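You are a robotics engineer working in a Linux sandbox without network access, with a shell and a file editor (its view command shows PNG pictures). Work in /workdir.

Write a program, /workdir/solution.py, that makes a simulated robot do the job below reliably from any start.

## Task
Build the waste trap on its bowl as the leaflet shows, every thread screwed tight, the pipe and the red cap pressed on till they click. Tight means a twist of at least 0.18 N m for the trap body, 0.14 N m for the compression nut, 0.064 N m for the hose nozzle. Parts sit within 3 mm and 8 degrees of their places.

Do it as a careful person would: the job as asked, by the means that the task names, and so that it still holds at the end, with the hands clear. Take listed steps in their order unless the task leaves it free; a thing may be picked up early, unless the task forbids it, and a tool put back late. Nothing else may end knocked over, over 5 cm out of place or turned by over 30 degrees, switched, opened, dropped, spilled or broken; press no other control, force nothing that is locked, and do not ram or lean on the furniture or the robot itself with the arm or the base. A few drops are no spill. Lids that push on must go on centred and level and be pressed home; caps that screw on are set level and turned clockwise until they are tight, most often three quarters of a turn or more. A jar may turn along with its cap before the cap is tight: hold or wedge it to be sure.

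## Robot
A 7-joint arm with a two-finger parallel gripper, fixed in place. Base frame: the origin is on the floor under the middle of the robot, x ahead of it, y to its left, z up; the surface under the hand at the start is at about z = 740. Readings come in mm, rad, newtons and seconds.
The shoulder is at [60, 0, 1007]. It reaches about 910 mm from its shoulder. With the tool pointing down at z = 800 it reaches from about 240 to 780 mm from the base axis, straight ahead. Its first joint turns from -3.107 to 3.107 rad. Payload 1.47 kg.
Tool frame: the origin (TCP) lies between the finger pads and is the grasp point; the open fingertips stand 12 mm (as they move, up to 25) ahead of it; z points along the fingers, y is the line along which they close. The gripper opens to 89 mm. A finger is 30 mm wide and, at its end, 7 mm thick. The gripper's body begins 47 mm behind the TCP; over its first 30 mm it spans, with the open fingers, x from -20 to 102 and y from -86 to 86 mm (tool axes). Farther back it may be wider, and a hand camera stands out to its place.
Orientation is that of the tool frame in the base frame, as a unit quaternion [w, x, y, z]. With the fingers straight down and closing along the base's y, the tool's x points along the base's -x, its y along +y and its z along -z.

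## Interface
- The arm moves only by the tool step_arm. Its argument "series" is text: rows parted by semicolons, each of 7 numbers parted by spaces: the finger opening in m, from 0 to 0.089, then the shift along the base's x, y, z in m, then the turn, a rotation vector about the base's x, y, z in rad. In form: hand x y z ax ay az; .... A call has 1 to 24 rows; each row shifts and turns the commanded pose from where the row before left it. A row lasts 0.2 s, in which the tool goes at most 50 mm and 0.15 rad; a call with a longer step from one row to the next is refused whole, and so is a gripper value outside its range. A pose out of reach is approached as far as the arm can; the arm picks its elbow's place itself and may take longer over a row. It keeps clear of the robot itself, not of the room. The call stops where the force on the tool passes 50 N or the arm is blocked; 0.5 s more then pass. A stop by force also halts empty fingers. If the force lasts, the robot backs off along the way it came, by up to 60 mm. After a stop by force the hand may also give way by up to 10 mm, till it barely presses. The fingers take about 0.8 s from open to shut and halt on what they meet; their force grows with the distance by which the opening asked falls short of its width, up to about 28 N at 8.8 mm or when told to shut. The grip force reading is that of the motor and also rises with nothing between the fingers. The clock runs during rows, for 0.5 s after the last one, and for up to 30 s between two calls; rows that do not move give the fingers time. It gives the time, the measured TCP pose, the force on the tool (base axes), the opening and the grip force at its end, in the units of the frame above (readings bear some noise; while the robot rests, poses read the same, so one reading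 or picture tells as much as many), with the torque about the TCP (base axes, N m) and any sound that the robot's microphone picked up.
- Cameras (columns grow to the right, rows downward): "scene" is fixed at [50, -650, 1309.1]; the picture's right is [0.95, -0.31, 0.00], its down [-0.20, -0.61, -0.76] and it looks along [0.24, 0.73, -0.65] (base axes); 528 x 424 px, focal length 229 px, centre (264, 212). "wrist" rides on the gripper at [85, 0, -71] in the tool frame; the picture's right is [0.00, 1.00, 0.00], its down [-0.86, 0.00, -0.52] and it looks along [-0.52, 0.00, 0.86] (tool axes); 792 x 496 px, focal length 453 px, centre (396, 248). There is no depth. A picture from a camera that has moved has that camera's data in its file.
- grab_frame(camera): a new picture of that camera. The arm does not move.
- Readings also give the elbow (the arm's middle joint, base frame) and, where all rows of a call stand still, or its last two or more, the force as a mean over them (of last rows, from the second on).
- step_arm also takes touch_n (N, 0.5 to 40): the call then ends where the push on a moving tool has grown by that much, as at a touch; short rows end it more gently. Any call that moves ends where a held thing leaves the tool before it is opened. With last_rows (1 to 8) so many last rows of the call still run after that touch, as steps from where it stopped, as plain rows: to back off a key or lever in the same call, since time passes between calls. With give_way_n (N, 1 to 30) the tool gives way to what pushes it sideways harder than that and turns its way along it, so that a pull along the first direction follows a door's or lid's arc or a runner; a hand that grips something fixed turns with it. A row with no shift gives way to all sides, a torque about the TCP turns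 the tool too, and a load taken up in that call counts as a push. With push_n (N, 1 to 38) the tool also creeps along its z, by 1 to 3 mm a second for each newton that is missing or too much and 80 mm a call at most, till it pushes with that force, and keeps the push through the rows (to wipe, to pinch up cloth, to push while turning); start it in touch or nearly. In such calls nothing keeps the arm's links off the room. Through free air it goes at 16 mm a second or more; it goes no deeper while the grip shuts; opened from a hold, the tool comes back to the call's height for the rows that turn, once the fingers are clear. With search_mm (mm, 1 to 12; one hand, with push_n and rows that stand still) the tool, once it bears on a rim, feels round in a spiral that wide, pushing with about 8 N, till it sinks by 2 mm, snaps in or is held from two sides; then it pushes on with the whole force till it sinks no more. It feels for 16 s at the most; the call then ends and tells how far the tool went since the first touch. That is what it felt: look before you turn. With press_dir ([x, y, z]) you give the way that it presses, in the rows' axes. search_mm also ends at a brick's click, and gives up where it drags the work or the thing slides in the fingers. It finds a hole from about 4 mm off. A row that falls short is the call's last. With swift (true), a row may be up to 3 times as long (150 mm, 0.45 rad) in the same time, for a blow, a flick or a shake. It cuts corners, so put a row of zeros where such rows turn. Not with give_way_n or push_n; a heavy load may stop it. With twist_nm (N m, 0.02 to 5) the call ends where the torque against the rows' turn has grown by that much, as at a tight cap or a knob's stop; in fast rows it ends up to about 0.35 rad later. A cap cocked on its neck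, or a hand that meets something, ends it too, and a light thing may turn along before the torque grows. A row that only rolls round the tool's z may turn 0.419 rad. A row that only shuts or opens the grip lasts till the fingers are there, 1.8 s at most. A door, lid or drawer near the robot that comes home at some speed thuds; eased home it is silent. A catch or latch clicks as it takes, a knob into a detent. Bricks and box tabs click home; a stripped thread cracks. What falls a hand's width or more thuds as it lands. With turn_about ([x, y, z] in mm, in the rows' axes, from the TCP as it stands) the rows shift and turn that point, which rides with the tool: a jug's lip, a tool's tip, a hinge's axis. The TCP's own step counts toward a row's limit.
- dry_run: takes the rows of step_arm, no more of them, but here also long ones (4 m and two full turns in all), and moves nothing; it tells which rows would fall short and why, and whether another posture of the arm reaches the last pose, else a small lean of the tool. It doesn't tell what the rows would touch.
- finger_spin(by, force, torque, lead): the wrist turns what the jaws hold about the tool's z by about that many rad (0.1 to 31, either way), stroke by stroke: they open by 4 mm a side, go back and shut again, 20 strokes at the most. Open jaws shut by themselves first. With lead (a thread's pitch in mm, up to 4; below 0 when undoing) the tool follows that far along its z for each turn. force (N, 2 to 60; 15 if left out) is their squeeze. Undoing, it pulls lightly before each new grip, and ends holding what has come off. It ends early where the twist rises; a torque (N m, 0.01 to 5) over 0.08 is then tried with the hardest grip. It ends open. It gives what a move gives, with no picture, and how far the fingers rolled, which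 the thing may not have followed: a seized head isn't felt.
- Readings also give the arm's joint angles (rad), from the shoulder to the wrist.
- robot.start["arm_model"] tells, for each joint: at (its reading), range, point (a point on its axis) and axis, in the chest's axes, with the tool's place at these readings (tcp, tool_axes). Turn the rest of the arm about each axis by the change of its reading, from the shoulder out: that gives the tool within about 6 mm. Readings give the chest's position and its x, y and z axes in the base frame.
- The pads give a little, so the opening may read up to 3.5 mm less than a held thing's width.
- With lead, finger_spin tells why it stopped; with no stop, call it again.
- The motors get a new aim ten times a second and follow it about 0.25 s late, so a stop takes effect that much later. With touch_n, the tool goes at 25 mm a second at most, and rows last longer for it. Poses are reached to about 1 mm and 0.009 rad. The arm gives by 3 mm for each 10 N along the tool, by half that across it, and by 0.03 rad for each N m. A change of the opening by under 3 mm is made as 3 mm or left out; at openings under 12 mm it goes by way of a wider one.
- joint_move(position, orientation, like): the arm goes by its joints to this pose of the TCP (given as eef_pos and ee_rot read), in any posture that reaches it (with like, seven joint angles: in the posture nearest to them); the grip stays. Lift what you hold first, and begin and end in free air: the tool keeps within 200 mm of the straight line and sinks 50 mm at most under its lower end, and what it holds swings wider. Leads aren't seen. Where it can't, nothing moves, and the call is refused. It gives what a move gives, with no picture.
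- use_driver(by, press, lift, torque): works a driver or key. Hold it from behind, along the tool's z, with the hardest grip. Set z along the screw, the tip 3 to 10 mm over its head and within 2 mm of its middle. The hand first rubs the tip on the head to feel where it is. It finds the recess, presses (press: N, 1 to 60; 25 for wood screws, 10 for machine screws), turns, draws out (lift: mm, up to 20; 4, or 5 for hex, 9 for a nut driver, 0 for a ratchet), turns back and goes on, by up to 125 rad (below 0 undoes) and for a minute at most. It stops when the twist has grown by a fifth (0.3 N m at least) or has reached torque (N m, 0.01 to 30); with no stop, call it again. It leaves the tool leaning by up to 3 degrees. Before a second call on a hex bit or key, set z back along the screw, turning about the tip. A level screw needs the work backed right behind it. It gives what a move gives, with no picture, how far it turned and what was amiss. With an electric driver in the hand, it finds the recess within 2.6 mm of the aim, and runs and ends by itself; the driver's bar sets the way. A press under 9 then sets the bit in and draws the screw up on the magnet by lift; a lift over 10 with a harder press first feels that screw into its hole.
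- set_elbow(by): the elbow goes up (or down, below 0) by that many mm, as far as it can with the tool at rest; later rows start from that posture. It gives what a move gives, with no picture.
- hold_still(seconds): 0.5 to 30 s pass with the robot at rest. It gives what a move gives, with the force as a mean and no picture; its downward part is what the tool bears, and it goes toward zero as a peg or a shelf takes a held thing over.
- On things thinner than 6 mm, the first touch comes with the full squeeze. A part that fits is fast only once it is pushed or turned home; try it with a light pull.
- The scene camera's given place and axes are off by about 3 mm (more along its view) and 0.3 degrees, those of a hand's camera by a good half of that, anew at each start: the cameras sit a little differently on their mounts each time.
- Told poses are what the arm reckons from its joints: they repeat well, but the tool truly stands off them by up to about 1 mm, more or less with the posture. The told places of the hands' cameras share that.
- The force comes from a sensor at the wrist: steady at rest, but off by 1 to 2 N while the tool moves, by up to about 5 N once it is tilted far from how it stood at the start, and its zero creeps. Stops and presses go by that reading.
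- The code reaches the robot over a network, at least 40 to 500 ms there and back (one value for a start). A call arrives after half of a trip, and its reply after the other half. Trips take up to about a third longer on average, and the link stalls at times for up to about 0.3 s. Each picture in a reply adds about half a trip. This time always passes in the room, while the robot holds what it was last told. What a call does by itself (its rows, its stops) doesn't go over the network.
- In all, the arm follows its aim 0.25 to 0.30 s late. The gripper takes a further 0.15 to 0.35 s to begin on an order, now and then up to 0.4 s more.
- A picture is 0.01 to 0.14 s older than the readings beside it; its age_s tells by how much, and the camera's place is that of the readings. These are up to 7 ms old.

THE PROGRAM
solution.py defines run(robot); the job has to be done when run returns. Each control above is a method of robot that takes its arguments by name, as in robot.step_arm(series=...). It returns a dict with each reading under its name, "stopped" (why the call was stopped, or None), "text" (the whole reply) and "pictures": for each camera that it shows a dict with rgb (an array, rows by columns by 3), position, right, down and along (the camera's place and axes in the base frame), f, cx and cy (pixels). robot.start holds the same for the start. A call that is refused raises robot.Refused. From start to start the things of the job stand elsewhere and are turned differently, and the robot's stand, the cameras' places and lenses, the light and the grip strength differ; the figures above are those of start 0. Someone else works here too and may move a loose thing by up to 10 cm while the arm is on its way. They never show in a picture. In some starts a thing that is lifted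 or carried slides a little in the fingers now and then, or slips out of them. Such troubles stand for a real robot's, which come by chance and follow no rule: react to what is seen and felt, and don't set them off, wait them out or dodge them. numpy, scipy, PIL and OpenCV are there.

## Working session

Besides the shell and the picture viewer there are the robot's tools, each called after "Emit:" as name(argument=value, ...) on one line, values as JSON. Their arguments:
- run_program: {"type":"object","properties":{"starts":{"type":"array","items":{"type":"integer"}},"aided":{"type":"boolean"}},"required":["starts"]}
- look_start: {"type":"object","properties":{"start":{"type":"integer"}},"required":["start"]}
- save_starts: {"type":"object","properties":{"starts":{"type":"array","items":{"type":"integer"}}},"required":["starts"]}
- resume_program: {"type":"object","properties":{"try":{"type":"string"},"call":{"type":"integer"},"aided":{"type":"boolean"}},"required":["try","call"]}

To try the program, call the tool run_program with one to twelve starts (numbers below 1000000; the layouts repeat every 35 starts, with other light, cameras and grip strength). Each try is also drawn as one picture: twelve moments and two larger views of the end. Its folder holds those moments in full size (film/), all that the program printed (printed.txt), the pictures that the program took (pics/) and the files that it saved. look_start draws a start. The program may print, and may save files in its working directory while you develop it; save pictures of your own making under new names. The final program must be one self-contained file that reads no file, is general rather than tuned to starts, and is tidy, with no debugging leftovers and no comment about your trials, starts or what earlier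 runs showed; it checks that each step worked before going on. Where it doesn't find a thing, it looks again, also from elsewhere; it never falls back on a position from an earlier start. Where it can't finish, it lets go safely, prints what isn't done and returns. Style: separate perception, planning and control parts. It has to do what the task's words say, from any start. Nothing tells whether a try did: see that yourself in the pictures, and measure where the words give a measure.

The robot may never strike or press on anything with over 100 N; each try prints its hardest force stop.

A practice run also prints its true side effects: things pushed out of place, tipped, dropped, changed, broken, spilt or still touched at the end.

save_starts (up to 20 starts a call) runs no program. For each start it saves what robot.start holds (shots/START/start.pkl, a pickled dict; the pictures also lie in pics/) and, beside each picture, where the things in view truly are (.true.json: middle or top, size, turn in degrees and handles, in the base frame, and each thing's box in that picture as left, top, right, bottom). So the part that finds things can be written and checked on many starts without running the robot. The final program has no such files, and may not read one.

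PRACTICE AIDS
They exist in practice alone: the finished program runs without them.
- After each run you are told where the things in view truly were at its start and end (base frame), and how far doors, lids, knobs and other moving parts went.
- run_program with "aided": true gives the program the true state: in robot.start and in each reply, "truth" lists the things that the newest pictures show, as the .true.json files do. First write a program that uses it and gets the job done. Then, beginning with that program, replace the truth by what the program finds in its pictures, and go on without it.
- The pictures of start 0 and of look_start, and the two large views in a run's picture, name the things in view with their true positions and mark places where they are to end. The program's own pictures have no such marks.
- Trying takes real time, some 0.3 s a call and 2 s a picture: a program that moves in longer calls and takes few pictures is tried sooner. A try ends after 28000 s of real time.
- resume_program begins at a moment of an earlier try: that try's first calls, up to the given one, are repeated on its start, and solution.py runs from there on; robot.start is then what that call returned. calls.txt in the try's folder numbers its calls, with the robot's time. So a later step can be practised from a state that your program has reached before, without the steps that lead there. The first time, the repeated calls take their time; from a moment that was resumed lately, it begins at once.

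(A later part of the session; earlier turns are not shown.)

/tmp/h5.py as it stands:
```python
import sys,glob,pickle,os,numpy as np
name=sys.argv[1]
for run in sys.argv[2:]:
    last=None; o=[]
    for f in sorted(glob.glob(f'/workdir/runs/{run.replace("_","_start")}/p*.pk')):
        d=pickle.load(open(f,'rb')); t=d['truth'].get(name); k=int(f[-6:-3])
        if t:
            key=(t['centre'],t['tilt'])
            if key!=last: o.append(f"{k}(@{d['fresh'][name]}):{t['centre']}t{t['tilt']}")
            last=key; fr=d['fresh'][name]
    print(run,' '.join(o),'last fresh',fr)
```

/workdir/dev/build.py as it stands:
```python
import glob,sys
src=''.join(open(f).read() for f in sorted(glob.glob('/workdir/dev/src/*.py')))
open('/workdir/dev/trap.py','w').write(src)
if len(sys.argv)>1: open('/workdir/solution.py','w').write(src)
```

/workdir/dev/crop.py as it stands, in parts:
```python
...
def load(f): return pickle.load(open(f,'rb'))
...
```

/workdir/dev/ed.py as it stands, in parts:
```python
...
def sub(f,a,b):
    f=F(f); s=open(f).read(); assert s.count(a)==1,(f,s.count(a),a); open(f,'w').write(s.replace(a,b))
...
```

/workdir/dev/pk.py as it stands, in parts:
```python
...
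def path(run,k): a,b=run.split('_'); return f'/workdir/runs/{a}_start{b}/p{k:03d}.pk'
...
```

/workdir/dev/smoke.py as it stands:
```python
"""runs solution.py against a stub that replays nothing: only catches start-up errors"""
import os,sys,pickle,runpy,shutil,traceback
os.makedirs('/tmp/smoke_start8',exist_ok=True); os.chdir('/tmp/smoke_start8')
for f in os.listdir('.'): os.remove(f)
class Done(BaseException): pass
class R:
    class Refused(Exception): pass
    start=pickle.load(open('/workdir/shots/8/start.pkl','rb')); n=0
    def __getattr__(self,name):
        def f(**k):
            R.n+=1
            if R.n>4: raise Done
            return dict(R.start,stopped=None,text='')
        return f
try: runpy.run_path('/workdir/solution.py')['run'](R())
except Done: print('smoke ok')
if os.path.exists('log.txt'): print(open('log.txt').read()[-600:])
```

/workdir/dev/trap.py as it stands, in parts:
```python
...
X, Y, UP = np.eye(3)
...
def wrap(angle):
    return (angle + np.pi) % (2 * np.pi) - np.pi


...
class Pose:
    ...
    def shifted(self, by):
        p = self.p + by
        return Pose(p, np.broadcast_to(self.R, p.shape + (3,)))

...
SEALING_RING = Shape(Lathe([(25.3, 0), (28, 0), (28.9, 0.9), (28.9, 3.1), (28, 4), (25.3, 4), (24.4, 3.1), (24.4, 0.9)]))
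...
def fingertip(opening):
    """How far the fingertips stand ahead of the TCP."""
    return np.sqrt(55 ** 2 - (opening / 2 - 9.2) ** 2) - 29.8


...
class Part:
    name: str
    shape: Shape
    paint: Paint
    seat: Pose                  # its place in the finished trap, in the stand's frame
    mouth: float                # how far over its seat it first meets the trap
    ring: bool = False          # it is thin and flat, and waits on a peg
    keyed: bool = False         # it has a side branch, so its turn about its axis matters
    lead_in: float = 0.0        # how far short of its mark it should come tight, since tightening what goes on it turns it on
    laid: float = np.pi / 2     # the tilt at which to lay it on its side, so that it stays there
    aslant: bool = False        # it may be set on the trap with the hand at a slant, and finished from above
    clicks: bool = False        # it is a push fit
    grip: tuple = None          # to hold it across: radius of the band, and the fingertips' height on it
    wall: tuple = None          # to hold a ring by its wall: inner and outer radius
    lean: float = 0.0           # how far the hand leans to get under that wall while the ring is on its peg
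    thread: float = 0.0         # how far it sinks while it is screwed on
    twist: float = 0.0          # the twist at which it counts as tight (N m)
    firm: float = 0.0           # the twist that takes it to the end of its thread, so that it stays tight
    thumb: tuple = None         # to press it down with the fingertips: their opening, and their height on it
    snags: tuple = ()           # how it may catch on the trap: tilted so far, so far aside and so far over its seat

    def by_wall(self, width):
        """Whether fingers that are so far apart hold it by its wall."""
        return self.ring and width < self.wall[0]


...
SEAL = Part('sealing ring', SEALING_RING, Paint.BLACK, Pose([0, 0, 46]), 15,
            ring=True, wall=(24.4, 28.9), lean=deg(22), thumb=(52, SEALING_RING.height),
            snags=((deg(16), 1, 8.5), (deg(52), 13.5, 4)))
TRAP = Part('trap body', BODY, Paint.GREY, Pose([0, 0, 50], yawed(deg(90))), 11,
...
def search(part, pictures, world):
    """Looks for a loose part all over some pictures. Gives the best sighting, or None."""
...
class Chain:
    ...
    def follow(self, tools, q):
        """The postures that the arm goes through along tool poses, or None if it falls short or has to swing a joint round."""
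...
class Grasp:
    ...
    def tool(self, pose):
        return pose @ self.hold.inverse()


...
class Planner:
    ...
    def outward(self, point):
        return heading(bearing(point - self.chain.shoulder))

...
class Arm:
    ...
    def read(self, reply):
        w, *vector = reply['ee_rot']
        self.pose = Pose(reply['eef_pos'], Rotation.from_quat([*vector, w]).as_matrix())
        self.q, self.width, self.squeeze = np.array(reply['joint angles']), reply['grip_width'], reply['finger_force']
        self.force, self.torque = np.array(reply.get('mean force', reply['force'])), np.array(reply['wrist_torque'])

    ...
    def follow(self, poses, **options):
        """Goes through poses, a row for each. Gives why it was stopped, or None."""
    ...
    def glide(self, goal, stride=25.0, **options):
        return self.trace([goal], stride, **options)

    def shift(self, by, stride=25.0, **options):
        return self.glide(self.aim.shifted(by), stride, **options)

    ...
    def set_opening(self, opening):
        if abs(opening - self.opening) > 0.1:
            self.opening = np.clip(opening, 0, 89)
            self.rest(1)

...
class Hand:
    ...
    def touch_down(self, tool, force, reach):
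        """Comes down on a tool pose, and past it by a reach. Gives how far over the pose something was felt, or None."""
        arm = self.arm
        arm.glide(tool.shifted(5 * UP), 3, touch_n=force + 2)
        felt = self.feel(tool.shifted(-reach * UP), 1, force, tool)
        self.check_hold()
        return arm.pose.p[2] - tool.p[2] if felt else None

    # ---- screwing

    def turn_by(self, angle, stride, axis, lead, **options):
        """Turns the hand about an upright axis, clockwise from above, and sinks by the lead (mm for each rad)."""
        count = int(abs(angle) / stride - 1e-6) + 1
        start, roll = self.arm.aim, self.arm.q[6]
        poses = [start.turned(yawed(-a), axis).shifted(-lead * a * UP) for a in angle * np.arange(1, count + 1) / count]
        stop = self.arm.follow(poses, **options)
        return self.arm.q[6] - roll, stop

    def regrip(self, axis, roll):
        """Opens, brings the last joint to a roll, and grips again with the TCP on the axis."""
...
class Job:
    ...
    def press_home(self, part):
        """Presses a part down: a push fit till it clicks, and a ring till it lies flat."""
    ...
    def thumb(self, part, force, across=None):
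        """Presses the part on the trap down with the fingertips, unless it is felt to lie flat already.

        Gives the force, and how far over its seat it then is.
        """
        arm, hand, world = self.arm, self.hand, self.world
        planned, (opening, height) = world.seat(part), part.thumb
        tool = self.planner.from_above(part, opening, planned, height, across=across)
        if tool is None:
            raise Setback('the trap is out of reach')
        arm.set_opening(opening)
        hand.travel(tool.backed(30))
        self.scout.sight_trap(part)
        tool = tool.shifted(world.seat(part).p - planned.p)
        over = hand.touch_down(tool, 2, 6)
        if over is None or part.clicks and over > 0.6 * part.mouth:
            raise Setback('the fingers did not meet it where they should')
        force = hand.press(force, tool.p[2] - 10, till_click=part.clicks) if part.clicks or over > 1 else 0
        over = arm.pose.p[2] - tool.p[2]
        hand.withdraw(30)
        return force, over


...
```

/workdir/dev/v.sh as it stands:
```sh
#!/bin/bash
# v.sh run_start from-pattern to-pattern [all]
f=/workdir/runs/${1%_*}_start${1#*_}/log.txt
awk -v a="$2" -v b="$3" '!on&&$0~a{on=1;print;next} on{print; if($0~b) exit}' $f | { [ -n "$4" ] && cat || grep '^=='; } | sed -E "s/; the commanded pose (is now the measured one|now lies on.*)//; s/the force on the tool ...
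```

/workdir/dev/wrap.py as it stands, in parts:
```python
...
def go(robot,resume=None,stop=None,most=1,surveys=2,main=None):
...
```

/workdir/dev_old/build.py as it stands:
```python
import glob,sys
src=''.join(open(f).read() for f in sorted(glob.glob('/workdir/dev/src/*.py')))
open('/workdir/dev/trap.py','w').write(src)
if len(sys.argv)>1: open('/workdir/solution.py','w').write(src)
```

```bash
cd /workdir; W=190 dev/v.sh 059_79 "^" "END" 1 | head -120
```

```text
= ======== sealing ring call 97 cpu 1
= inspect(sealing ring) #97 t=0
#98 step_1 p=[274.8 316.2 906.2] tl=8.9 j7=1.17 F=[0.2 0.3 0.3] w=88.7/89 ff=0.1 
#99 joint p=[296. 355.1 904.7] tl=11.0 j7=-0.00 F=[0.3 0.2 0. ] w=88.7/89 ff=0.0 
#100 step_1 p=[295.5 354.9 904.9] tl=10.9 j7=0.00 F=[0.2 -0. -0.1] w=88.7/89 ff=0.0 
#102 joint p=[274.9 315.8 906.3] tl=8.9 j7=1.18 F=[0.2 0.1 0.2] w=88.7/89 ff=0.0 
#103 step_1 p=[274.9 315.7 906.3] tl=9.0 j7=1.18 F=[0.2 0.1 0.1] w=88.7/89 ff=0.2 
= track_stand() -> True <[280.5 332.4 739.5] t0.0 y144.5>true@0:[280.0, 332.0, 770.0] t0 y144.0 z[740.0, 801.0]
= read_on_trap() -> S(<[281.4 331.1 794.7] t17.1 y1.3> o0.48 s0.42 m0.70) mid[281.9 330.7 796.6] true@0:[282.0, 330.0, 797.0] t19 y-90.0 z[782.0, 811.0]
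= inspect -> <[281.4 331.1 794.7] t17.1 y1.3> 
= press_home(sealing ring) #104 t=178
#105 step_1 p=[274.9 315.8 906.3] tl=9.0 j7=1.18 F=[0.2 0.1 0.1] w=52.0/52 ff=0.1 
#106 joint p=[281.1 332.7 841.7] tl=0.1 j7=0.20 F=[0.1 0. -0.2] w=52.0/52 ff=0.1 
#107 step_1 p=[280.9 332.5 842. ] tl=0.0 j7=0.20 F=[0.2 0.2 0.2] w=52.0/52 ff=0.0 
= track_stand() -> True <[280.4 332.8 739.6] t0.0 y144.5>true@0:[280.0, 332.0, 770.0] t0 y144.0 z[740.0, 801.0]
#109 step_9 tn4 p=[280.3 332.5 816.8] tl=0.0 j7=0.20 F=[0.1 -0.4 0.3] w=52.0/52 ff=0.1 
#110 step_11 tn2 p=[280.6 333. 814.1] tl=0.0 j7=0.20 F=[-0.1 -0.1 0.6] w=52.0/52 ff=0.1 ['row 6: touch']
#111 step_8 tn2 p=[280.5 333. 814.1] tl=0.0 j7=0.20 F=[-0.2 0. 0.6] w=52.0/52 ff=0.2 ['row 3: touch']
= touch_down() -> 1.95 
#112 step_2 p=[280.6 333. 814. ] tl=0.0 j7=0.20 F=[-0.1 -0.1 0.4] w=52.0/52 ff=0.1 
#113 step_1 p=[280.5 333.2 813.7] tl=0.1 j7=0.21 F=[-1. -1. 3.6] w=52.0/52 ff=0.6 
#114 step_1 p=[280.6 332.6 813.3] tl=0.5 j7=0.21 F=[2.1 1.6 4.3] w=52.4/52 ff=0.8 
#115 step_1 p=[281.3 332. 812.9] tl=0.7 j7=0.21 F=[2.6 0.7 6.4] w=52.7/52 ff=1.9 
#116 step_1 p=[281.8 331.7 812.2] tl=0.6 j7=0.21 F=[3.8 1. 8.7] w=53.0/52 ff=3.7 
#117 step_1 p=[282. 331.4 811.7] tl=0.7 j7=0.21 F=[3.1 1. 11.4] w=54.1/52 ff=5.2 
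#118 step_1 p=[282.3 331.1 811.5] tl=0.3 j7=0.19 F=[2.4 1. 12.7] w=54.4/52 ff=6.3 
#119 step_2 p=[281.5 331.9 812.4] tl=0.3 j7=0.21 F=[-1.4 0.5 1.7] w=52.4/52 ff=0.1 
= press() -> 12.3 
#120 step_3 p=[281.6 330.7 822.5] tl=0.1 j7=0.20 F=[-1.6 1.1 -1.5] w=52.4/52 ff=0.6 
#121 step_1 p=[282.3 331.2 841.6] tl=0.1 j7=0.20 F=[0.3 -0.1 0.3] w=52.0/52 ff=0.0 
= thumb(sealing ring 12 [0.6 -0.8 0. ]) -> [12.3 0.249] 
= inspect(sealing ring) #121 t=202
#122 step_1 p=[282.3 331. 841.5] tl=0.1 j7=0.20 F=[0.1 0.1 0.1] w=88.7/89 ff=0.1 
#123 joint p=[295. 355. 904.2] tl=10.7 j7=0.00 F=[-0.1 0. 0. ] w=88.7/89 ff=0.1 
#124 step_1 p=[294.9 354.9 903.8] tl=10.8 j7=0.00 F=[-0.1 0. 0. ] w=88.7/89 ff=0.1 
#126 joint p=[275. 315.3 905.7] tl=9.0 j7=1.18 F=[0. -0.3 0. ] w=88.7/89 ff=0.0 
#127 step_1 p=[275.1 315.6 905.7] tl=8.9 j7=1.18 F=[0.1 -0.1 0. ] w=88.7/89 ff=0.1 
= track_stand() -> True <[280.7 332.5 739.8] t0.0 y144.4>true@0:[280.0, 332.0, 770.0] t0 y145.0 z[740.0, 801.0]
= read_on_trap() -> S(<[281.6 331.3 794.8] t17.1 y1.4> o0.47 s0.41 m0.64) mid[282.1 330.8 796.7] true@0:[282.0, 330.0, 797.0] t19 y-91.0 z[782.0, 811.0]
= inspect -> <[281.6 331.3 794.8] t17.1 y1.4> 
= recover() #128 t=210
#129 step_3 p=[273.8 314.3 918.2] tl=9.1 j7=1.18 F=[0. -0.3 0.1] w=88.7/89 ff=0.0 
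#130 step_2 p=[271.8 310.2 945.5] tl=9.1 j7=1.18 F=[-0.1 0.2 0.4] w=88.7/89 ff=0.0 
= inspect(sealing ring) #130 t=215
#131 joint p=[295. 354.8 934.6] tl=10.8 j7=0.00 F=[-0.1 -0.2 0.2] w=88.7/89 ff=0.0 
#132 joint p=[295.2 354.3 904. ] tl=10.8 j7=0.00 F=[-0.1 -0.2 0. ] w=88.7/89 ff=0.1 
#133 step_1 p=[295.2 354.5 904.4] tl=10.7 j7=0.00 F=[0.1 -0.2 0.2] w=88.7/89 ff=0.0 
#135 joint p=[275.2 315.3 905.9] tl=9.1 j7=1.18 F=[0.2 0. 0.1] w=88.7/89 ff=0.0 
#136 step_1 p=[275.3 315.4 905.8] tl=9.1 j7=1.17 F=[0.1 0. 0.2] w=88.7/89 ff=0.1 
= track_stand() -> True <[280.8 332.4 739.7] t0.0 y144.5>true@0:[280.0, 332.0, 770.0] t0 y145.0 z[740.0, 801.0]
= read_on_trap() -> S(<[281.8 331.1 794.8] t17.6 y1.3> o0.47 s0.41 m0.67) mid[282.3 330.6 796.7] true@0:[282.0, 330.0, 797.0] t19 y-91.0 z[782.0, 811.0]
= inspect -> <[281.8 331.1 794.8] t17.6 y1.3> 
= press_home(sealing ring) #137 t=223
#138 step_1 p=[275.3 315.4 905.8] tl=9.1 j7=1.17 F=[0.1 0. 0.1] w=52.0/52 ff=0.0 
#139 joint p=[280.8 332.1 841.9] tl=0.3 j7=0.19 F=[0.1 -0.1 -0.1] w=52.0/52 ff=0.1 
#140 step_1 p=[280.7 332.1 842.2] tl=0.2 j7=0.20 F=[0.1 -0.1 -0.1] w=52.0/52 ff=0.0 
= track_stand() -> True <[280.5 332.6 739.6] t0.0 y144.5>true@0:[280.0, 332.0, 770.0] t0 y145.0 z[740.0, 801.0]
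#142 step_9 tn4 p=[280.6 333. 817. ] tl=0.2 j7=0.20 F=[0.4 -0.3 0.1] w=52.0/52 ff=0.1 
#143 step_11 tn2 p=[280.7 333.2 814.2] tl=0.3 j7=0.20 F=[0.2 -0.1 0.6] w=52.0/52 ff=0.3 ['row 5: touch']
#144 step_8 tn2 p=[280.7 333.2 814.2] tl=0.3 j7=0.20 F=[0.3 -0.1 0.4] w=52.0/52 ff=0.3 ['row 2: touch']
= touch_down() -> 2 
#145 step_2 p=[280.7 333.3 814.3] tl=0.3 j7=0.20 F=[0.3 -0.2 0.4] w=52.0/52 ff=0.0 
#146 step_1 p=[280.6 333.4 813.9] tl=0.1 j7=0.20 F=[-0.9 -0.9 3.6] w=52.0/52 ff=0.4 
#147 step_1 p=[280.8 333. 813.6] tl=0.3 j7=0.20 F=[2. 1.5 4.2] w=52.4/52 ff=0.7 
#148 step_1 p=[281.2 332.1 812.7] tl=0.5 j7=0.20 F=[2.6 0.9 6.3] w=52.7/52 ff=1.4 
#149 step_1 p=[281.8 331.8 812.1] tl=0.7 j7=0.21 F=[4.5 1.7 8. ] w=52.7/52 ff=2.6 
#150 step_1 p=[281.8 331.3 810.5] tl=0.6 j7=0.20 F=[3.8 2.7 9.8] w=54.1/52 ff=4.3 
#151 step_1 p=[282.1 331.3 810.2] tl=0.2 j7=0.20 F=[3.3 1.9 11.4] w=54.4/52 ff=5.3 
#152 step_1 p=[282.1 331.2 810.1] tl=0.2 j7=0.20 F=[3.3 1.7 12. ] w=54.4/52 ff=5.2 
#153 step_1 p=[282.2 331. 809.7] tl=0.3 j7=0.20 F=[0.8 0.7 14.1] w=55.1/52 ff=7.7 
#154 step_2 p=[281.5 331.6 811.3] tl=0.2 j7=0.20 F=[-3. -0.3 4.4] w=52.7/52 ff=2.5 
= press() -> 13.7 
#155 step_4 p=[282. 331.4 817.6] tl=0.1 j7=0.20 F=[-1.5 1.2 -0.5] w=52.0/52 ff=1.4 ['row 4: the held thing left the tool; the commanded pose is ']
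#156 step_1 p=[281.6 330.9 835.3] tl=0.3 j7=0.20 F=[0.2 0. -0.2] w=52.0/52 ff=0.2 
= thumb(sealing ring 12 [0.6 -0.8 0. ]) -> [13.7 -0.903] 
= inspect(sealing ring) #156 t=249
#157 step_1 p=[281.6 330.9 835.2] tl=0.3 j7=0.20 F=[0.3 -0. -0.2] w=88.7/89 ff=0.2 
#158 joint p=[295.9 354.7 904.2] tl=10.8 j7=0.00 F=[0.2 -0.1 0. ] w=88.7/89 ff=0.0 
#159 step_1 p=[295.6 354.6 903.9] tl=10.9 j7=0.00 F=[0.1 -0.2 -0. ] w=88.7/89 ff=0.1 
#161 joint p=[275.2 315.7 905.6] tl=9.0 j7=1.19 F=[0.3 0.3 0.1] w=88.7/89 ff=0.2 
#162 step_1 p=[275.3 315.9 905.6] tl=9.0 j7=1.19 F=[0.2 0.2 0.1] w=88.7/89 ff=0.1 
= track_stand() -> True <[280.8 332.4 739.9] t0.0 y144.4>true@0:[280.0, 332.0, 770.0] t0 y145.0 z[740.0, 801.0]
= read_on_trap() -> S(<[281.9 331.9 794.5] t18.4 y-1.9> o0.50 s0.51 m0.84) mid[282.6 331.7 796.3] true@0:[282.0, 331.0, 796.0] t18 y-90.0 z[783.0, 810.0]
= inspect -> <[281.9 331.9 794.5] t18.4 y-1.9> 
= recover() #163 t=256
#164 step_3 p=[273.5 314.2 917.5] tl=9.0 j7=1.19 F=[0.1 0. 0.2] w=88.7/89 ff=0.0 
#165 step_2 p=[271.4 310.4 945.1] tl=9.0 j7=1.18 F=[0.3 0.1 0. ] w=88.7/89 ff=0.0 
= inspect(sealing ring) #165 t=261
#166 joint p=[295.2 354.7 934.5] tl=11.2 j7=0.00 F=[0.1 -0.5 0. ] w=88.7/89 ff=0.0 
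#167 joint p=[295.6 354.9 904.3] tl=11.1 j7=0.00 F=[-0.1 0.2 -0.1] w=88.7/89 ff=0.0 
#168 step_1 p=[295.4 354.8 904.4] tl=11.1 j7=0.00 F=[0.2 -0.1 0.1] w=88.7/89 ff=0.0 
#170 joint p=[275.3 314.9 905.1] tl=8.9 j7=1.18 F=[0. 0.4 -0.4] w=88.7/89 ff=0.0 
#171 step_1 p=[275. 315.8 906.2] tl=8.9 j7=1.18 F=[0.2 0.2 -0.1] w=88.7/89 ff=0.1 
= track_stand() -> True <[280.7 332.4 739.6] t0.0 y144.5>true@0:[280.0, 332.0, 770.0] t0 y145.0 z[740.0, 801.0]
= read_on_trap() -> S(<[281.9 331.9 794.4] t18.5 y-1.9> o0.50 s0.50 m0.84) mid[282.6 331.7 796.3] true@0:[282.0, 331.0, 796.0] t18 y-90.0 z[783.0, 810.0]
= inspect -> <[281.9 331.9 794.4] t18.5 y-1.9> 
= press_home(sealing ring) #172 t=269
#173 step_1 p=[275.1 315.8 906.2] tl=8.9 j7=1.18 F=[0.2 0.3 -0.1] w=52.0/52 ff=0.0 
#174 joint p=[280.2 332.5 841.8] tl=0.2 j7=-0.32 F=[0.2 -0.4 -0.6] w=52.0/52 ff=0.1 
#175 step_1 p=[280.5 332.5 841.9] tl=0.2 j7=-0.32 F=[0.2 -0.2 0. ] w=52.0/52 ff=0.1 
= track_stand() -> True <[280.6 332.4 739.9] t0.0 y144.6>true@0:[280.0, 332.0, 770.0] t0 y145.0 z[740.0, 801.0]
#177 step_9 tn4 p=[280.8 332.5 817.6] tl=0.2 j7=-0.33 F=[0.3 -0.1 0.3] w=52.0/52 ff=0.0 
#178 step_12 tn2 p=[280.9 332.3 812.9] tl=0.1 j7=-0.33 F=[0.4 -0.3 0.1] w=52.0/52 ff=0.1 ['row 8: touch']
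= touch_down() -> 0.391 
#179 step_4 p=[280.8 332.4 824.9] tl=0.0 j7=-0.32 F=[0.3 0. 0. ] w=52.0/52 ff=0.0 
#180 step_1 p=[280.3 331.7 842.2] tl=0.2 j7=-0.32 F=[0.1 0.2 0.1] w=52.0/52 ff=0.1 
= thumb(sealing ring 12 [0.9 -0.3 0. ]) -> [0 0.391] 
= inspect(sealing ring) #180 t=285
#181 step_1 p=[280.6 331.8 842.5] tl=0.2 j7=-0.32 F=[0.2 0. -0.1] w=88.7/89 ff=0.0 
#182 joint p=[295.1 354.9 904.3] tl=11.0 j7=0.00 F=[0.2 -0.2 0.1] w=88.7/89 ff=0.1 
#183 step_1 p=[295. 354.7 904. ] tl=11.0 j7=0.00 F=[0.2 -0.2 0. ] w=88.7/89 ff=0.1 
#185 joint p=[275.1 315. 905.6] tl=9.0 j7=1.18 F=[0.1 0. 0.1] w=88.7/89 ff=0.1 
#186 step_1 p=[275.2 315.2 905.6] tl=9.0 j7=1.18 F=[0.2 -0.1 0.1] w=88.7/89 ff=0.1 
= track_stand() -> True <[280.7 332.4 740.1] t0.0 y144.5>true@0:[280.0, 332.0, 770.0] t0 y145.0 z[740.0, 801.0]
= read_on_trap() -> S(<[281.7 332.1 794.7] t17.6 y-1.6> o0.49 s0.53 m0.86) mid[282.4 331.9 796.6] true@0:[282.0, 331.0, 796.0] t18 y-90.0 z[783.0, 809.0]
= inspect -> <[281.7 332.1 794.7] t17.6 y-1.6> 
= recover() #187 t=293
#188 step_3 p=[274.2 313.9 917.8] tl=9.1 j7=1.18 F=[0.3 0. -0.2] w=88.7/89 ff=0.1 
#189 step_2 p=[271.6 309.8 945.9] tl=9.1 j7=1.17 F=[0.3 0.1 -0.1] w=88.7/89 ff=0.0 
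= inspect(sealing ring) #189 t=298
```

```bash
cd /workdir; W=190 dev/v.sh 054_79 "set_on" "===== trap" 1 | head -70; ls runs/059_start79 | head -50
```

```text
= set_on() #56 t=110
= hover() #56 t=110
#57 step_14 tn8 p=[265.2 360. 844.6] tl=22.4 j7=0.94 F=[0.4 0.5 0.3] w=7.5/4 ff=21.5 
= carry() -> True 
#58 step_1 p=[265.1 360.2 844.7] tl=22.2 j7=0.94 F=[0.3 0.4 0.3] w=7.5/4 ff=21.5 
= read_hold() -> <[1.4 21.6 33.1] t157.4 y57.8> true@0:[280.0, 330.0, 823.0] t1 y-90.0 z[821.0, 826.0]
= track_stand() -> True <[280.3 332.2 739. ] t0.0 y144.5>true@0:[280.0, 333.0, 770.0] t0 y144.0 z[740.0, 801.0]
= hover -> <[280.3 332.2 785. ] t0.0 y-35.5> 
#60 step_6 tn3.5 p=[265.1 360. 829.4] tl=18.8 j7=0.92 F=[0.5 0.1 0.3] w=7.5/4 ff=20.6 
#61 step_13 tn1.5 p=[265.8 359.7 823.6] tl=18.8 j7=0.92 F=[0.6 0.6 0.6] w=7.5/4 ff=21.4 ['row 9: touch']
= touch_down() -> -0.874 
#62 step_1 p=[265.8 359.7 823.6] tl=18.8 j7=0.92 F=[0.4 0.4 0.5] w=21.8/22 ff=0.1 
#63 step_4 p=[263.9 363.3 834.7] tl=18.8 j7=0.92 F=[0.4 -0.3 -0.1] w=21.8/22 ff=0.1 
#64 step_1 p=[263.8 363.8 836.8] tl=18.8 j7=0.92 F=[0.2 0.1 0.3] w=21.8/22 ff=0.1 
#65 step_1 p=[263.8 363.8 836.8] tl=18.8 j7=0.92 F=[0.3 0.1 0.1] w=3.7/4 ff=0.0 
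#66 step_4 p=[261.2 366.7 848.4] tl=18.8 j7=0.92 F=[0.2 0.1 0.1] w=3.1/4 ff=0.0 
#67 step_1 p=[259.4 370.1 860.6] tl=18.8 j7=0.92 F=[0.3 0.1 0.3] w=3.7/4 ff=0.1 
= press_home(sealing ring) #67 t=136
#68 step_1 p=[259.6 370.3 860.6] tl=18.8 j7=0.92 F=[0.3 0.2 0.2] w=52.0/52 ff=0.1 
#69 joint p=[279.9 332.1 842.2] tl=0.2 j7=0.47 F=[0. 0.8 0.3] w=52.0/52 ff=0.1 
#70 step_1 p=[279.9 331.9 842.2] tl=0.2 j7=0.48 F=[0.2 0.3 0. ] w=52.0/52 ff=0.1 
= track_stand() -> True <[280.6 332.9 740.3] t0.0 y144.3>true@0:[280.0, 333.0, 770.0] t0 y144.0 z[740.0, 801.0]
#72 step_8 tn4 p=[279.8 332.9 825.2] tl=0.2 j7=0.46 F=[-1.7 1.1 0.7] w=52.4/52 ff=1.0 ['row 8: touch']
#73 step_19 tn2 p=[280.4 333.5 823.8] tl=0.5 j7=0.45 F=[-0.2 2.5 1. ] w=52.4/52 ff=1.1 ['row 5: touch']
#74 step_17 tn2 p=[280. 333.1 822.6] tl=0.4 j7=0.45 F=[-0.6 1.5 0.4] w=52.4/52 ff=0.8 ['row 4: touch']
#75 step_16 tn2 p=[280.6 332.9 822.9] tl=0.2 j7=0.46 F=[0.1 0. 0.2] w=52.0/52 ff=0.5 ['row 2: touch']
= touch_down() -> 10 
#76 step_2 p=[280.2 332.1 823.1] tl=0.1 j7=0.46 F=[0.1 0.3 0.2] w=52.0/52 ff=0.1 
#77 step_1 p=[280.4 332.8 821.3] tl=0.1 j7=0.46 F=[0.1 0.7 0.6] w=52.0/52 ff=0.8 
#78 step_1 p=[280.1 332.7 819.4] tl=0.1 j7=0.46 F=[-0.1 0.4 0.6] w=52.0/52 ff=0.5 
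#79 step_1 p=[280.2 332.7 817.3] tl=0.1 j7=0.45 F=[0. 0.5 0.7] w=52.0/52 ff=0.3 
#80 step_1 p=[280.3 333. 815.5] tl=0.1 j7=0.45 F=[0. 0.4 0.6] w=52.0/52 ff=0.1 
#81 step_1 p=[280.2 332.9 813.7] tl=0.1 j7=0.45 F=[0. 2. 0.8] w=52.4/52 ff=1.0 
#82 step_1 p=[280.1 332.9 812.9] tl=0.2 j7=0.45 F=[-2.8 -0.5 5.4] w=52.7/52 ff=2.1 
#83 step_1 p=[280.1 332.7 812.6] tl=0.3 j7=0.46 F=[0.4 2.5 5. ] w=52.7/52 ff=2.5 
#84 step_1 p=[280.3 332.2 812. ] tl=0.5 j7=0.45 F=[1.3 2.8 7.8] w=53.7/52 ff=3.6 
#85 step_1 p=[280.4 332.1 811.5] tl=0.6 j7=0.46 F=[2. 1.4 11.3] w=54.1/52 ff=5.2 
#86 step_1 p=[280.5 332.2 811.4] tl=0.3 j7=0.45 F=[1.8 2.9 11.3] w=54.4/52 ff=5.6 
#87 step_1 p=[280.5 332.1 811. ] tl=0.2 j7=0.45 F=[1.2 0.5 14.2] w=54.7/52 ff=6.1 
#88 step_2 p=[280.4 332.4 812.4] tl=0.3 j7=0.45 F=[-0.9 2.4 2.6] w=52.4/52 ff=1.1 
= press() -> 14 
#89 step_4 p=[281.3 331.8 818.4] tl=0.2 j7=0.45 F=[0.1 -0.1 -0.2] w=52.0/52 ff=0.2 ['row 3: the held thing left the tool; the commanded pose is ']
#90 step_1 p=[281.5 331.1 836.4] tl=0.1 j7=0.47 F=[0.3 0.1 0. ] w=52.0/52 ff=0.1 
= thumb(sealing ring 12 [0.4 -0.9 0. ]) -> [14 -0.473] 
= inspect(sealing ring) #90 t=162
#91 step_1 p=[281.6 331.2 836.3] tl=0.2 j7=0.47 F=[0.3 0.2 -0.1] w=88.7/89 ff=0.1 
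#92 joint p=[295. 355. 904.7] tl=11.0 j7=-0.01 F=[0.4 0. 0.2] w=88.7/89 ff=0.1 
#93 step_1 p=[295. 354.9 904.7] tl=10.9 j7=-0.00 F=[0.1 0. -0.2] w=88.7/89 ff=0.0 
#95 joint p=[274.9 315.9 906.3] tl=8.9 j7=1.18 F=[0.2 0.4 0.2] w=88.7/89 ff=0.0 
#96 step_1 p=[275. 316.1 906.4] tl=8.9 j7=1.17 F=[0.2 0.3 0.3] w=88.7/89 ff=0.1 
= track_stand() -> True <[280.5 332.6 739.6] t0.0 y144.4>true@0:[280.0, 332.0, 770.0] t0 y144.0 z[740.0, 801.0]
= read_on_trap() -> S(<[280.6 332.9 785.3] t0.2 y144.4> o0.34 s0.38 m0.45) mid[280.5 333. 787.3] true@0:[282.0, 330.0, 797.0] t19 y-90.0 z[782.0, 811.0]
= inspect -> <[280.6 332.9 785.3] t0.2 y144.4> 
= ======== trap body call 97 cpu 61
calls.txt
ck0.pk
film
film.png
log.txt
p020.pk
p021.pk
p022.pk
p023.pk
p024.pk
p025.pk
p026.pk
p027.pk
p028.pk
p029.pk
p030.pk
p031.pk
p032.pk
p033.pk
p034.pk
p035.pk
p036.pk
p037.pk
p038.pk
p039.pk
p040.pk
p041.pk
p042.pk
p043.pk
p044.pk
pics
printed.txt
solution.py
```

```bash
cd /workdir; W=150 dev/v.sh 059_79 "#189" "END" 1 | grep -v "joint p\|w=88.7\|track_stand\|inspect" | head -80; echo; W=150 dev/v.sh 060_102 "^" "END" 1 | grep -v "joint p\|w=88.7\|track_stand\|inspect" | head -80
```

```text
= read_on_trap() -> S(<[281.7 332. 794.5] t17.7 y-1.7> o0.48 s0.53 m0.85) mid[282.4 331.8 796.4] true@0:[282.0, 331.0, 796.0] t18 y-90.0 z[783.0, 809.
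= press_home(sealing ring) #196 t=306
#197 step_1 p=[274.9 315.5 905.9] tl=8.9 j7=1.18 F=[0.1 0.1 0.1] w=52.0/52 ff=0.0 
#199 step_1 p=[280.8 332.6 842.5] tl=0.1 j7=-0.32 F=[0.1 -0.1 0.4] w=52.0/52 ff=0.0 
#201 step_9 tn4 p=[280.3 332.5 817.3] tl=0.2 j7=-0.32 F=[0.2 0.1 0.3] w=52.0/52 ff=0.0 
#202 step_12 tn2 p=[280.4 332.6 812.9] tl=0.1 j7=-0.33 F=[0.2 0. 0.1] w=52.0/52 ff=0.1 ['row 7: touch']
= touch_down() -> 0.325 
#203 step_4 p=[280.5 332.4 825.1] tl=0.1 j7=-0.32 F=[0.2 -0.2 -0.1] w=52.0/52 ff=0.0 
#204 step_1 p=[280.6 332.3 842.5] tl=0.1 j7=-0.32 F=[0.6 0.1 0.1] w=52.0/52 ff=0.2 
= thumb(sealing ring 12 [0.9 -0.3 0. ]) -> [0 0.325] 
= read_on_trap() -> S(<[281.7 332.3 794.8] t17.6 y-1.6> o0.47 s0.55 m0.87) mid[282.4 332.1 796.6] true@0:[282.0, 331.0, 796.0] t18 y-90.0 z[783.0, 809
= recover() #211 t=329
= read_on_trap() -> S(<[281.6 332.1 794.5] t17.5 y-1.6> o0.48 s0.54 m0.86) mid[282.3 331.9 796.3] true@0:[282.0, 331.0, 796.0] t18 y-90.0 z[783.0, 809
= press_home(sealing ring) #220 t=342
#221 step_1 p=[275. 315.2 906.5] tl=9.0 j7=1.17 F=[0.4 0. 0.2] w=52.0/52 ff=0.0 
#223 step_1 p=[280.7 332.6 842.5] tl=0.0 j7=-0.32 F=[0.2 0. 0.1] w=52.0/52 ff=0.1 
#225 step_9 tn4 p=[280.6 332.5 817.6] tl=0.1 j7=-0.33 F=[0.4 -0.1 0.2] w=52.0/52 ff=0.2 
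#226 step_12 tn2 p=[280.4 332.4 812.5] tl=0.0 j7=-0.33 F=[0.2 0. 0.1] w=52.0/52 ff=0.1 ['row 8: touch']
= touch_down() -> 0.0423 
#227 step_4 p=[280.5 332.5 825.1] tl=0.0 j7=-0.32 F=[0.1 -0.2 -0.2] w=52.0/52 ff=0.1 
#228 step_1 p=[280. 331.8 842.7] tl=0.0 j7=-0.32 F=[0.5 -0.4 -0.2] w=52.0/52 ff=0.0 
= thumb(sealing ring 12 [1. -0.3 0. ]) -> [0 0.0423] 
= read_on_trap() -> S(<[280.1 332.7 786.3] t1.5 y144.5> o0.41 s0.51 m0.68) mid[280. 332.8 788.3] true@0:[280.0, 333.0, 788.0] t0 y-91.0 z[786.0, 790.0
= END t=369 cpu=28

= ======== sealing ring call 90 cpu 0
#91 step_1 p=[372.7 379.6 907.6] tl=9.2 j7=1.20 F=[0. -0.2 -0.1] w=88.8/89 ff=0.1 
#93 step_1 p=[396.1 416.8 905.9] tl=10.9 j7=0.01 F=[-0.1 -0.5 -0.1] w=88.8/89 ff=0.0 
#96 step_1 p=[372.6 379.3 907.6] tl=9.1 j7=1.20 F=[0.2 -0.4 -0.1] w=88.8/89 ff=0.1 
= read_on_trap() -> S(<[381.6 395.2 793. ] t17.9 y-0.1> o0.74 s0.40 m0.90) mid[382.3 395.2 794.9] true@0:[381.0, 395.0, 796.0] t14 y13.0 z[785.0, 806.
= press_home(sealing ring) #97 t=191
#98 step_1 p=[372.6 379.3 907.6] tl=9.1 j7=1.20 F=[0.2 -0.3 -0.1] w=52.0/52 ff=0.0 
#100 step_1 p=[381.6 395.5 842.5] tl=0.2 j7=-0.69 F=[-0.1 -0.2 -0. ] w=52.0/52 ff=0.0 
#102 step_9 tn4 p=[379.7 395.9 818. ] tl=0.2 j7=-0.68 F=[0.5 -0.4 -0.5] w=52.0/52 ff=0.5 
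#103 step_12 tn2 p=[379.4 396.6 812.9] tl=0.2 j7=-0.68 F=[-0.3 -0.6 0.7] w=52.0/52 ff=0.1 ['row 9: touch']
= touch_down() -> -0.233 
#104 step_4 p=[379.6 396.1 824.4] tl=0.2 j7=-0.68 F=[0. -0.2 -0.4] w=52.0/52 ff=0.0 
#105 step_1 p=[379.6 395.4 842.4] tl=0.1 j7=-0.68 F=[-0.1 -0.3 -0.3] w=52.0/52 ff=0.2 
= thumb(sealing ring 12 [1. -0. 0.]) -> [0 -0.233] 
#106 step_1 p=[379.8 395.7 842.6] tl=0.1 j7=-0.68 F=[0.1 -0.2 -0.2] w=88.8/89 ff=0.0 
#108 step_1 p=[396.5 416.4 905.2] tl=10.6 j7=0.00 F=[-0.2 -0.3 -0.2] w=88.8/89 ff=0.1 
#111 step_1 p=[372.3 379.2 906.3] tl=9.0 j7=1.20 F=[0.1 -0.1 -0.1] w=88.8/89 ff=0.1 
= read_on_trap() -> S(<[381.6 395.2 792.9] t17.8 y-0.3> o0.74 s0.39 m0.89) mid[382.4 395.2 794.7] true@0:[381.0, 395.0, 796.0] t14 y14.0 z[785.0, 806.
= recover() #112 t=217
#113 step_3 p=[371.4 378.7 918.9] tl=9.0 j7=1.20 F=[0.1 -0.2 -0.2] w=88.8/89 ff=0.1 
#114 step_2 p=[369.2 374.5 946.3] tl=9.0 j7=1.20 F=[0.4 -0.2 0.3] w=88.8/89 ff=0.1 
#117 step_1 p=[397.7 416.2 903.9] tl=10.8 j7=0.01 F=[-0.2 -0.4 -0.2] w=88.8/89 ff=0.1 
#120 step_1 p=[374.4 379.5 905.5] tl=8.9 j7=1.20 F=[0.1 -0.2 -0.1] w=88.8/89 ff=0.1 
= read_on_trap() -> S(<[381.4 395.1 792.8] t18.8 y-0.5> o0.73 s0.39 m0.89) mid[382.2 395. 794.7] true@0:[381.0, 395.0, 796.0] t14 y14.0 z[785.0, 806.0
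= press_home(sealing ring) #121 t=232
#122 step_1 p=[374.4 379.5 905.5] tl=8.9 j7=1.20 F=[0.1 -0.2 -0.1] w=52.0/52 ff=0.1 
#124 step_1 p=[381.1 395.3 841.5] tl=0.0 j7=-0.67 F=[0. -0.3 -0.1] w=52.0/52 ff=0.0 
#126 step_8 tn4 p=[379.6 396.3 817.6] tl=0.0 j7=-0.68 F=[0. -0.5 0. ] w=52.0/52 ff=0.1 
#127 step_12 tn2 p=[379.7 396.4 812.7] tl=0.2 j7=-0.68 F=[-0.2 -0.4 0.6] w=52.0/52 ff=0.1 ['row 8: touch']
= touch_down() -> -0.0912 
#128 step_4 p=[379.6 395.9 824.4] tl=0.0 j7=-0.68 F=[-0.1 -0.4 -0.2] w=52.0/52 ff=0.0 
#129 step_1 p=[379.1 396.1 841.9] tl=0.0 j7=-0.68 F=[-0.4 -0.2 -0.1] w=52.0/52 ff=0.1 
= thumb(sealing ring 12 [1. -0.1 0. ]) -> [0 -0.0912] 
#130 step_1 p=[379.1 396. 842.8] tl=0.0 j7=-0.68 F=[-0.1 -0.5 -0.2] w=88.8/89 ff=0.0 
#132 step_1 p=[396.2 416.8 904.2] tl=10.7 j7=0.00 F=[-0.3 -0.5 -0.4] w=88.8/89 ff=0.0 
#135 step_1 p=[372.2 379.3 906.1] tl=9.1 j7=1.21 F=[0.2 -0.4 -0. ] w=88.8/89 ff=0.2 
= read_on_trap() -> S(<[381.7 395.4 793.1] t18.3 y-0.5> o0.71 s0.39 m0.86) mid[382.5 395.3 795. ] true@0:[381.0, 395.0, 796.0] t14 y14.0 z[785.0, 806.
= recover() #136 t=257
#137 step_3 p=[371.1 378.3 918.3] tl=9.1 j7=1.21 F=[0.1 -0.6 0. ] w=88.8/89 ff=0.1 
#138 step_2 p=[368.3 374.8 945.8] tl=9.1 j7=1.21 F=[-0.1 -0.5 -0.2] w=88.8/89 ff=0.1 
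#141 step_1 p=[397.7 416.3 904.4] tl=11.1 j7=0.00 F=[-0.2 -0.5 -0.1] w=88.8/89 ff=0.0 
#144 step_1 p=[374. 379.3 905.8] tl=8.9 j7=1.20 F=[0. -0.4 -0.1] w=88.8/89 ff=0.2 
= read_on_trap() -> S(<[381.6 395. 792.8] t19.1 y-0.6> o0.71 s0.38 m0.86) mid[382.4 395. 794.7] true@0:[381.0, 395.0, 796.0] t14 y14.0 z[785.0, 806.0]
= press_home(sealing ring) #145 t=272
#146 step_1 p=[374. 379.3 905.8] tl=8.9 j7=1.20 F=[-0. -0.3 -0.1] w=52.0/52 ff=0.1 
#148 step_1 p=[381. 395.7 842.1] tl=0.2 j7=-0.42 F=[-0.1 -0.4 -0.1] w=52.0/52 ff=0.1 
#150 step_8 tn4 p=[380.1 396.5 824.3] tl=0.2 j7=-0.41 F=[-0.1 -0.4 -0.1] w=52.0/52 ff=0.1 ['row 8: touch']
#151 step_17 tn2 p=[379.9 396.7 822.9] tl=0.2 j7=-0.41 F=[-0.8 -0.5 -0.2] w=52.0/52 ff=0.3 ['row 4: touch']
#152 step_16 tn2 p=[379.6 396.7 822.5] tl=0.2 j7=-0.41 F=[-0.7 -0.6 0. ] w=52.0/52 ff=0.2 ['row 4: touch']
= touch_down() -> 9.17 
#153 step_2 p=[380. 396.5 822.5] tl=0.0 j7=-0.42 F=[-1.7 0.3 0. ] w=52.4/52 ff=0.8 
#154 step_1 p=[379.5 396.5 821.1] tl=0.0 j7=-0.41 F=[-2.1 0. 1.7] w=52.4/52 ff=0.8 
#155 step_1 p=[379.3 395.4 818.8] tl=0.1 j7=-0.41 F=[-1. 1. 1.5] w=52.4/52 ff=1.2 
#156 step_1 p=[378.7 393.7 816.8] tl=0.2 j7=-0.41 F=[-0.1 0.8 0.6] w=52.4/52 ff=1.5 
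#157 step_1 p=[378.8 393.7 815.3] tl=0.2 j7=-0.41 F=[-0.7 -0.3 1.7] w=52.4/52 ff=2.0 
#158 step_1 p=[378.4 393.4 812.9] tl=0.3 j7=-0.41 F=[0.8 1. 1.3] w=52.8/52 ff=2.2 
#159 step_1 p=[378.5 392.8 812. ] tl=0.3 j7=-0.41 F=[-0.8 0.4 3.2] w=52.4/52 ff=1.7 
#160 step_1 p=[378.4 392.7 811.6] tl=0.5 j7=-0.41 F=[-0.5 1.3 6. ] w=52.8/52 ff=2.5 
#161 step_1 p=[378.4 392.7 811.5] tl=0.7 j7=-0.41 F=[0.4 1.7 6.8] w=52.8/52 ff=2.4 
#162 step_1 p=[378.6 392.8 811. ] tl=0.5 j7=-0.41 F=[0.8 2.4 9.6] w=53.2/52 ff=3.6 
#163 step_1 p=[378.8 392.7 810.7] tl=0.5 j7=-0.41 F=[0.2 1.8 11. ] w=53.6/52 ff=4.3 
#164 step_1 p=[379.1 392.8 810.6] tl=0.1 j7=-0.41 F=[-0.3 1.1 11.5] w=54.0/52 ff=5.1 
#165 step_1 p=[379.4 392.6 810.7] tl=0.1 j7=-0.42 F=[-0.9 0.6 13.3] w=54.5/52 ff=6.3 
#166 step_2 p=[378.6 393.1 811.3] tl=0.2 j7=-0.41 F=[-2.1 -0.5 3. ] w=52.8/52 ff=1.6 
= press() -> 13.3 
#167 step_4 p=[378.5 392. 818.6] tl=0.2 j7=-0.42 F=[-1.3 -0.6 -1.1] w=52.4/52 ff=1.5 ['row 4: the held thing left the tool; the commanded pose is ']
#168 step_1 p=[378.3 391.5 835.8] tl=0.2 j7=-0.42 F=[-0.1 -0.4 -0.5] w=52.0/52 ff=0.1 
= thumb(sealing ring 12 [1. -0.1 0. ]) -> [13.3 -2.03] 
#169 step_1 p=[378.4 391.9 836.2] tl=0.2 j7=-0.42 F=[-0.2 -0.3 -0.3] w=88.8/89 ff=0.1 
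#171 step_1 p=[397.1 416.9 905. ] tl=11.1 j7=-0.01 F=[-0.4 -0.5 -0.3] w=88.8/89 ff=0.0 
#174 step_1 p=[372.9 379.7 906.6] tl=9.1 j7=1.20 F=[-0.1 -0.2 -0.3] w=88.8/89 ff=0.1 
= read_on_trap() -> S(<[380.8 395.3 783.7] t3.3 y-64.3> o0.57 s0.37 m0.67) mid[381. 395.1 785.7] true@0:[380.0, 395.0, 788.0] t0 y19.0 z[786.0, 790.0]
= END t=319 cpu=16
```

```bash
cd /workdir; python3 /tmp/h5.py "sealing ring" 054_79 055_102 2>&1 | cut -c1-200 | head -60; W=150 dev/v.sh 054_79 "===== trap" "screw_home" 1 | tail -14
```

```text
054_79 1(@1):[132.0, 474.0, 768.0]t0 15(@15):[133.0, 475.0, 792.0]t2 16(@16):[280.0, 330.0, 823.0]t1 17(@17):[280.0, 332.0, 795.0]t15 18(@18):[282.0, 330.0, 797.0]t19 25(@25):[281.0, 331.0, 796.0]t18 
055_102 1(@1):[188.0, 478.0, 768.0]t0 15(@15):[187.0, 481.0, 797.0]t12 16(@16):[380.0, 396.0, 832.0]t10 17(@17):[382.0, 396.0, 829.0]t11 18(@18):[383.0, 395.0, 824.0]t3 19(@19):[381.0, 395.0, 796.0]t1
#130 step_11 tn3 p=[281.6 333.7 883.1] tl=3.0 j7=0.82 F=[-0.3 0.7 -0.2] w=49.6/0 ff=27.0 ['row 4: touch']
= touch_down() -> 3.1 
#131 step_5 p=[281.5 332.9 902.7] tl=2.9 j7=0.83 F=[0.3 0.2 -1. ] w=49.6/0 ff=27.2 
= hover() #131 t=239
#132 step_6 tn8 p=[281.4 332.8 901.8] tl=2.9 j7=0.83 F=[0.2 -0.2 -0.7] w=49.6/0 ff=26.2 
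= carry() -> True 
#133 step_1 p=[281.4 332.8 901.7] tl=2.9 j7=0.83 F=[0.1 -0.1 -0.6] w=49.6/0 ff=27.1 
= read_hold() -> <[3.3 0. 79.5] t177.2 y126.2> true@0:[274.0, 321.0, 856.0] t0 y151.0 z[821.0, 892.0]
= track_stand() -> True <[280.6 333. 739.4] t0.0 y144.5>true@0:[280.0, 332.0, 770.0] t0 y144.0 z[740.0, 801.0]
= hover -> <[280.6 333. 789.4] t0.0 y-118.5> 
#135 step_6 tn5 p=[281.5 332.8 885.2] tl=2.9 j7=0.82 F=[0.4 0. -0.8] w=49.6/0 ff=26.7 
#136 step_13 tn3 p=[281.6 332.7 879.2] tl=3.0 j7=0.82 F=[-0.3 -0.5 1.1] w=49.6/0 ff=26.5 ['row 8: touch']
= touch_down() -> -0.776 
= screw_home(trap body) #136 t=249
```

```bash
cd /workdir; cat > /tmp/s1.py <<'E'
import sys,glob,pickle,re,numpy as np
for d in sorted(glob.glob('runs/05[0-6]_start*')+glob.glob('runs/04[7-9]_start*')):
    try: L=open(d+'/log.txt').read()
    except: continue
    i=L.find('press_home(sealing ring)'); j=L.find('======== trap body')
    if i<0: continue
    n0=int(re.search(r'#(\d+)',L[i:]).group(1)); n1=int(re.search(r'call (\d+)',L[j:]).group(1)) if j>0 else 10**9
    out=[]
    for f in sorted(glob.glob(d+'/p[0-9]*.pk')):
        r=pickle.load(open(f,'rb'))
        if r['n']>n1: break
        if r['n']>n0 and 'sealing ring' in r['truth']:
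            t=r['truth']['sealing ring']; s=r['truth']['trap bowl stand']
            x=f"z{t['centre'][2]:.0f}t{t['tilt']}"
            if not out or out[-1]!=x: out.append(x)
    th=re.findall(r'touch_down\(\) -> (\S+)',L[i:j]); 
    print(d[5:],out,th)
E
python3 /tmp/s1.py
```

```text
053_start10 ['z788t0'] ['-0.749']
053_start26 ['z788t0'] ['-0.348']
053_start30 ['z794t12', 'z788t0'] ['6.79']
053_start7 ['z788t0'] ['-0.257']
054_start70 ['z795t13', 'z794t13', 'z788t0'] ['9.75', '7.81']
054_start72 ['z788t0'] ['-0.478']
054_start73 ['z788t0'] ['-0.195']
054_start75 ['z788t0'] ['-0.864']
054_start76 ['z788t0'] ['-0.399']
054_start78 ['z788t0'] ['0.0485']
054_start79 ['z795t15', 'z797t19'] ['10']
054_start81 ['z788t0'] ['-0.222']
055_start101 ['z794t13', 'z788t0'] ['-0.813']
055_start102 ['z796t14'] ['-1.3']
055_start82 ['z788t0'] ['-0.0833']
055_start83 ['z795t11', 'z795t12', 'z796t12', 'z796t14', 'z788t0'] ['10.6', '7.89', '9.42', '-0.82']
055_start84 ['z788t0'] ['-0.417']
055_start85 ['z788t0'] ['-0.8']
055_start86 ['z788t0'] ['-0.32']
055_start87 ['z788t0'] ['-0.274']
055_start91 ['z788t0'] ['-0.967']
055_start97 ['z794t13', 'z788t0'] ['4.46']
055_start98 ['z788t0'] ['-0.465']
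055_start99 ['z796t12', 'z796t14', 'z788t0'] ['9.45', '12.4']
056_start106 ['z788t0'] ['-0.023']
056_start109 ['z788t0'] ['0.0492']
056_start115 ['z788t0'] ['0.48']
056_start127 ['z788t0'] ['-0.761']
056_start128 ['z797t21', 'z788t0'] ['4.88']
056_start131 ['z788t0'] ['-0.612']
056_start135 ['z788t0'] ['-0.323']
```

```bash
cd /workdir; cp -r dev/src dev/src_v9; cat dev/ed.py; cat > /tmp/e1.py <<'E'
import sys; sys.path.insert(0,'/workdir/dev')
from ed import *
sub('15',"""    snags: tuple = ()  ""","""    rim: tuple = None           # likewise to find it caught on the rim that it goes over
    snags: tuple = ()  """)
sub('15',"""thumb=(52, SEALING_RING.height),
""","""thumb=(52, SEALING_RING.height), rim=(40, 15),
""")
sub('60',"""        over = hand.touch_down(tool, 2, 6)
        if over is None or part.clicks""","""        if part.rim:
            arm.set_opening(part.rim[0])
            hand.spread(tool.shifted((part.rim[1] + fingertip(part.rim[0]) - height - fingertip(opening)) * UP), opening)
        over = hand.touch_down(tool, 2, 6)
        if over is None or part.clicks""")
sub('50',"""        return arm.pose.p[2] - tool.p[2] if felt else None
""","""        return arm.pose.p[2] - tool.p[2] if felt else None

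    def spread(self, tool, opening):
        \"\"\"Feels for a rim with the fingertips and parts them. If a ring has caught there, they stroke it off outward.\"\"\"
        arm = self.arm
        over = self.touch_down(tool, 2, 1)
        if over is not None and over > 1:
            arm.shift(-1.0 * UP)
            for wider in np.linspace(arm.opening, opening, 4)[1:]:
                sink, arm.opening = fingertip(arm.opening) - fingertip(wider), wider
                arm.follow([arm.aim.shifted(-sink * UP)] * 2)
        arm.set_opening(opening)
""")
sub('50',"""        arm.glide(tool.shifted(5 * UP), 3, touch_n=force + 2)
""","""        arm.glide(tool.shifted(5 * UP), 3, touch_n=force + 2)
""")
E
python3 /tmp/e1.py; python3 dev/build.py; python3 dev/smoke.py
cat > solution.py <<'E'
import sys; sys.path.insert(0,'/workdir/dev')
import wrap
def run(robot): wrap.go(robot,resume='/workdir/runs/054_start79/p019.pk',stop='trap body',most=3,surveys=2)
E
```

```text
D='/workdir/dev/src/'
import glob
def F(k): return k if '/' in k else glob.glob(D+k+'_*.py')[0]
def sub(f,a,b):
    f=F(f); s=open(f).read(); assert s.count(a)==1,(f,s.count(a),a); open(f,'w').write(s.replace(a,b))
def between(f,a,b,new):
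    f=F(f); s=open(f).read(); i=s.index(a); j=s.index(b,i) if b else len(s); open(f,'w').write(s[:i]+new+s[j:])
smoke ok
== ======== sealing ring call 0 cpu 0
== find_loose(sealing ring) #0 t=0
#1 step_1  p=[ 409.   343.5 1078.5] tl=0.0 j7=-2.36 F=[0. 0. 0.] T=[0.0, 0.0, 0.0] w=88.7/89 ff=0.1 ['']
==   survey() #1 t=0
#2 joint  p=[ 409.   343.5 1078.5] tl=0.0 j7=-2.36 F=[0. 0. 0.] T=[0.0, 0.0, 0.0] w=88.7/89 ff=0.1 ['']
#3 step_1  p=[ 409.   343.5 1078.5] tl=0.0 j7=-2.36 F=[0. 0. 0.] T=[0.0, 0.0, 0.0] w=88.7/89 ff=0.1 ['']
```

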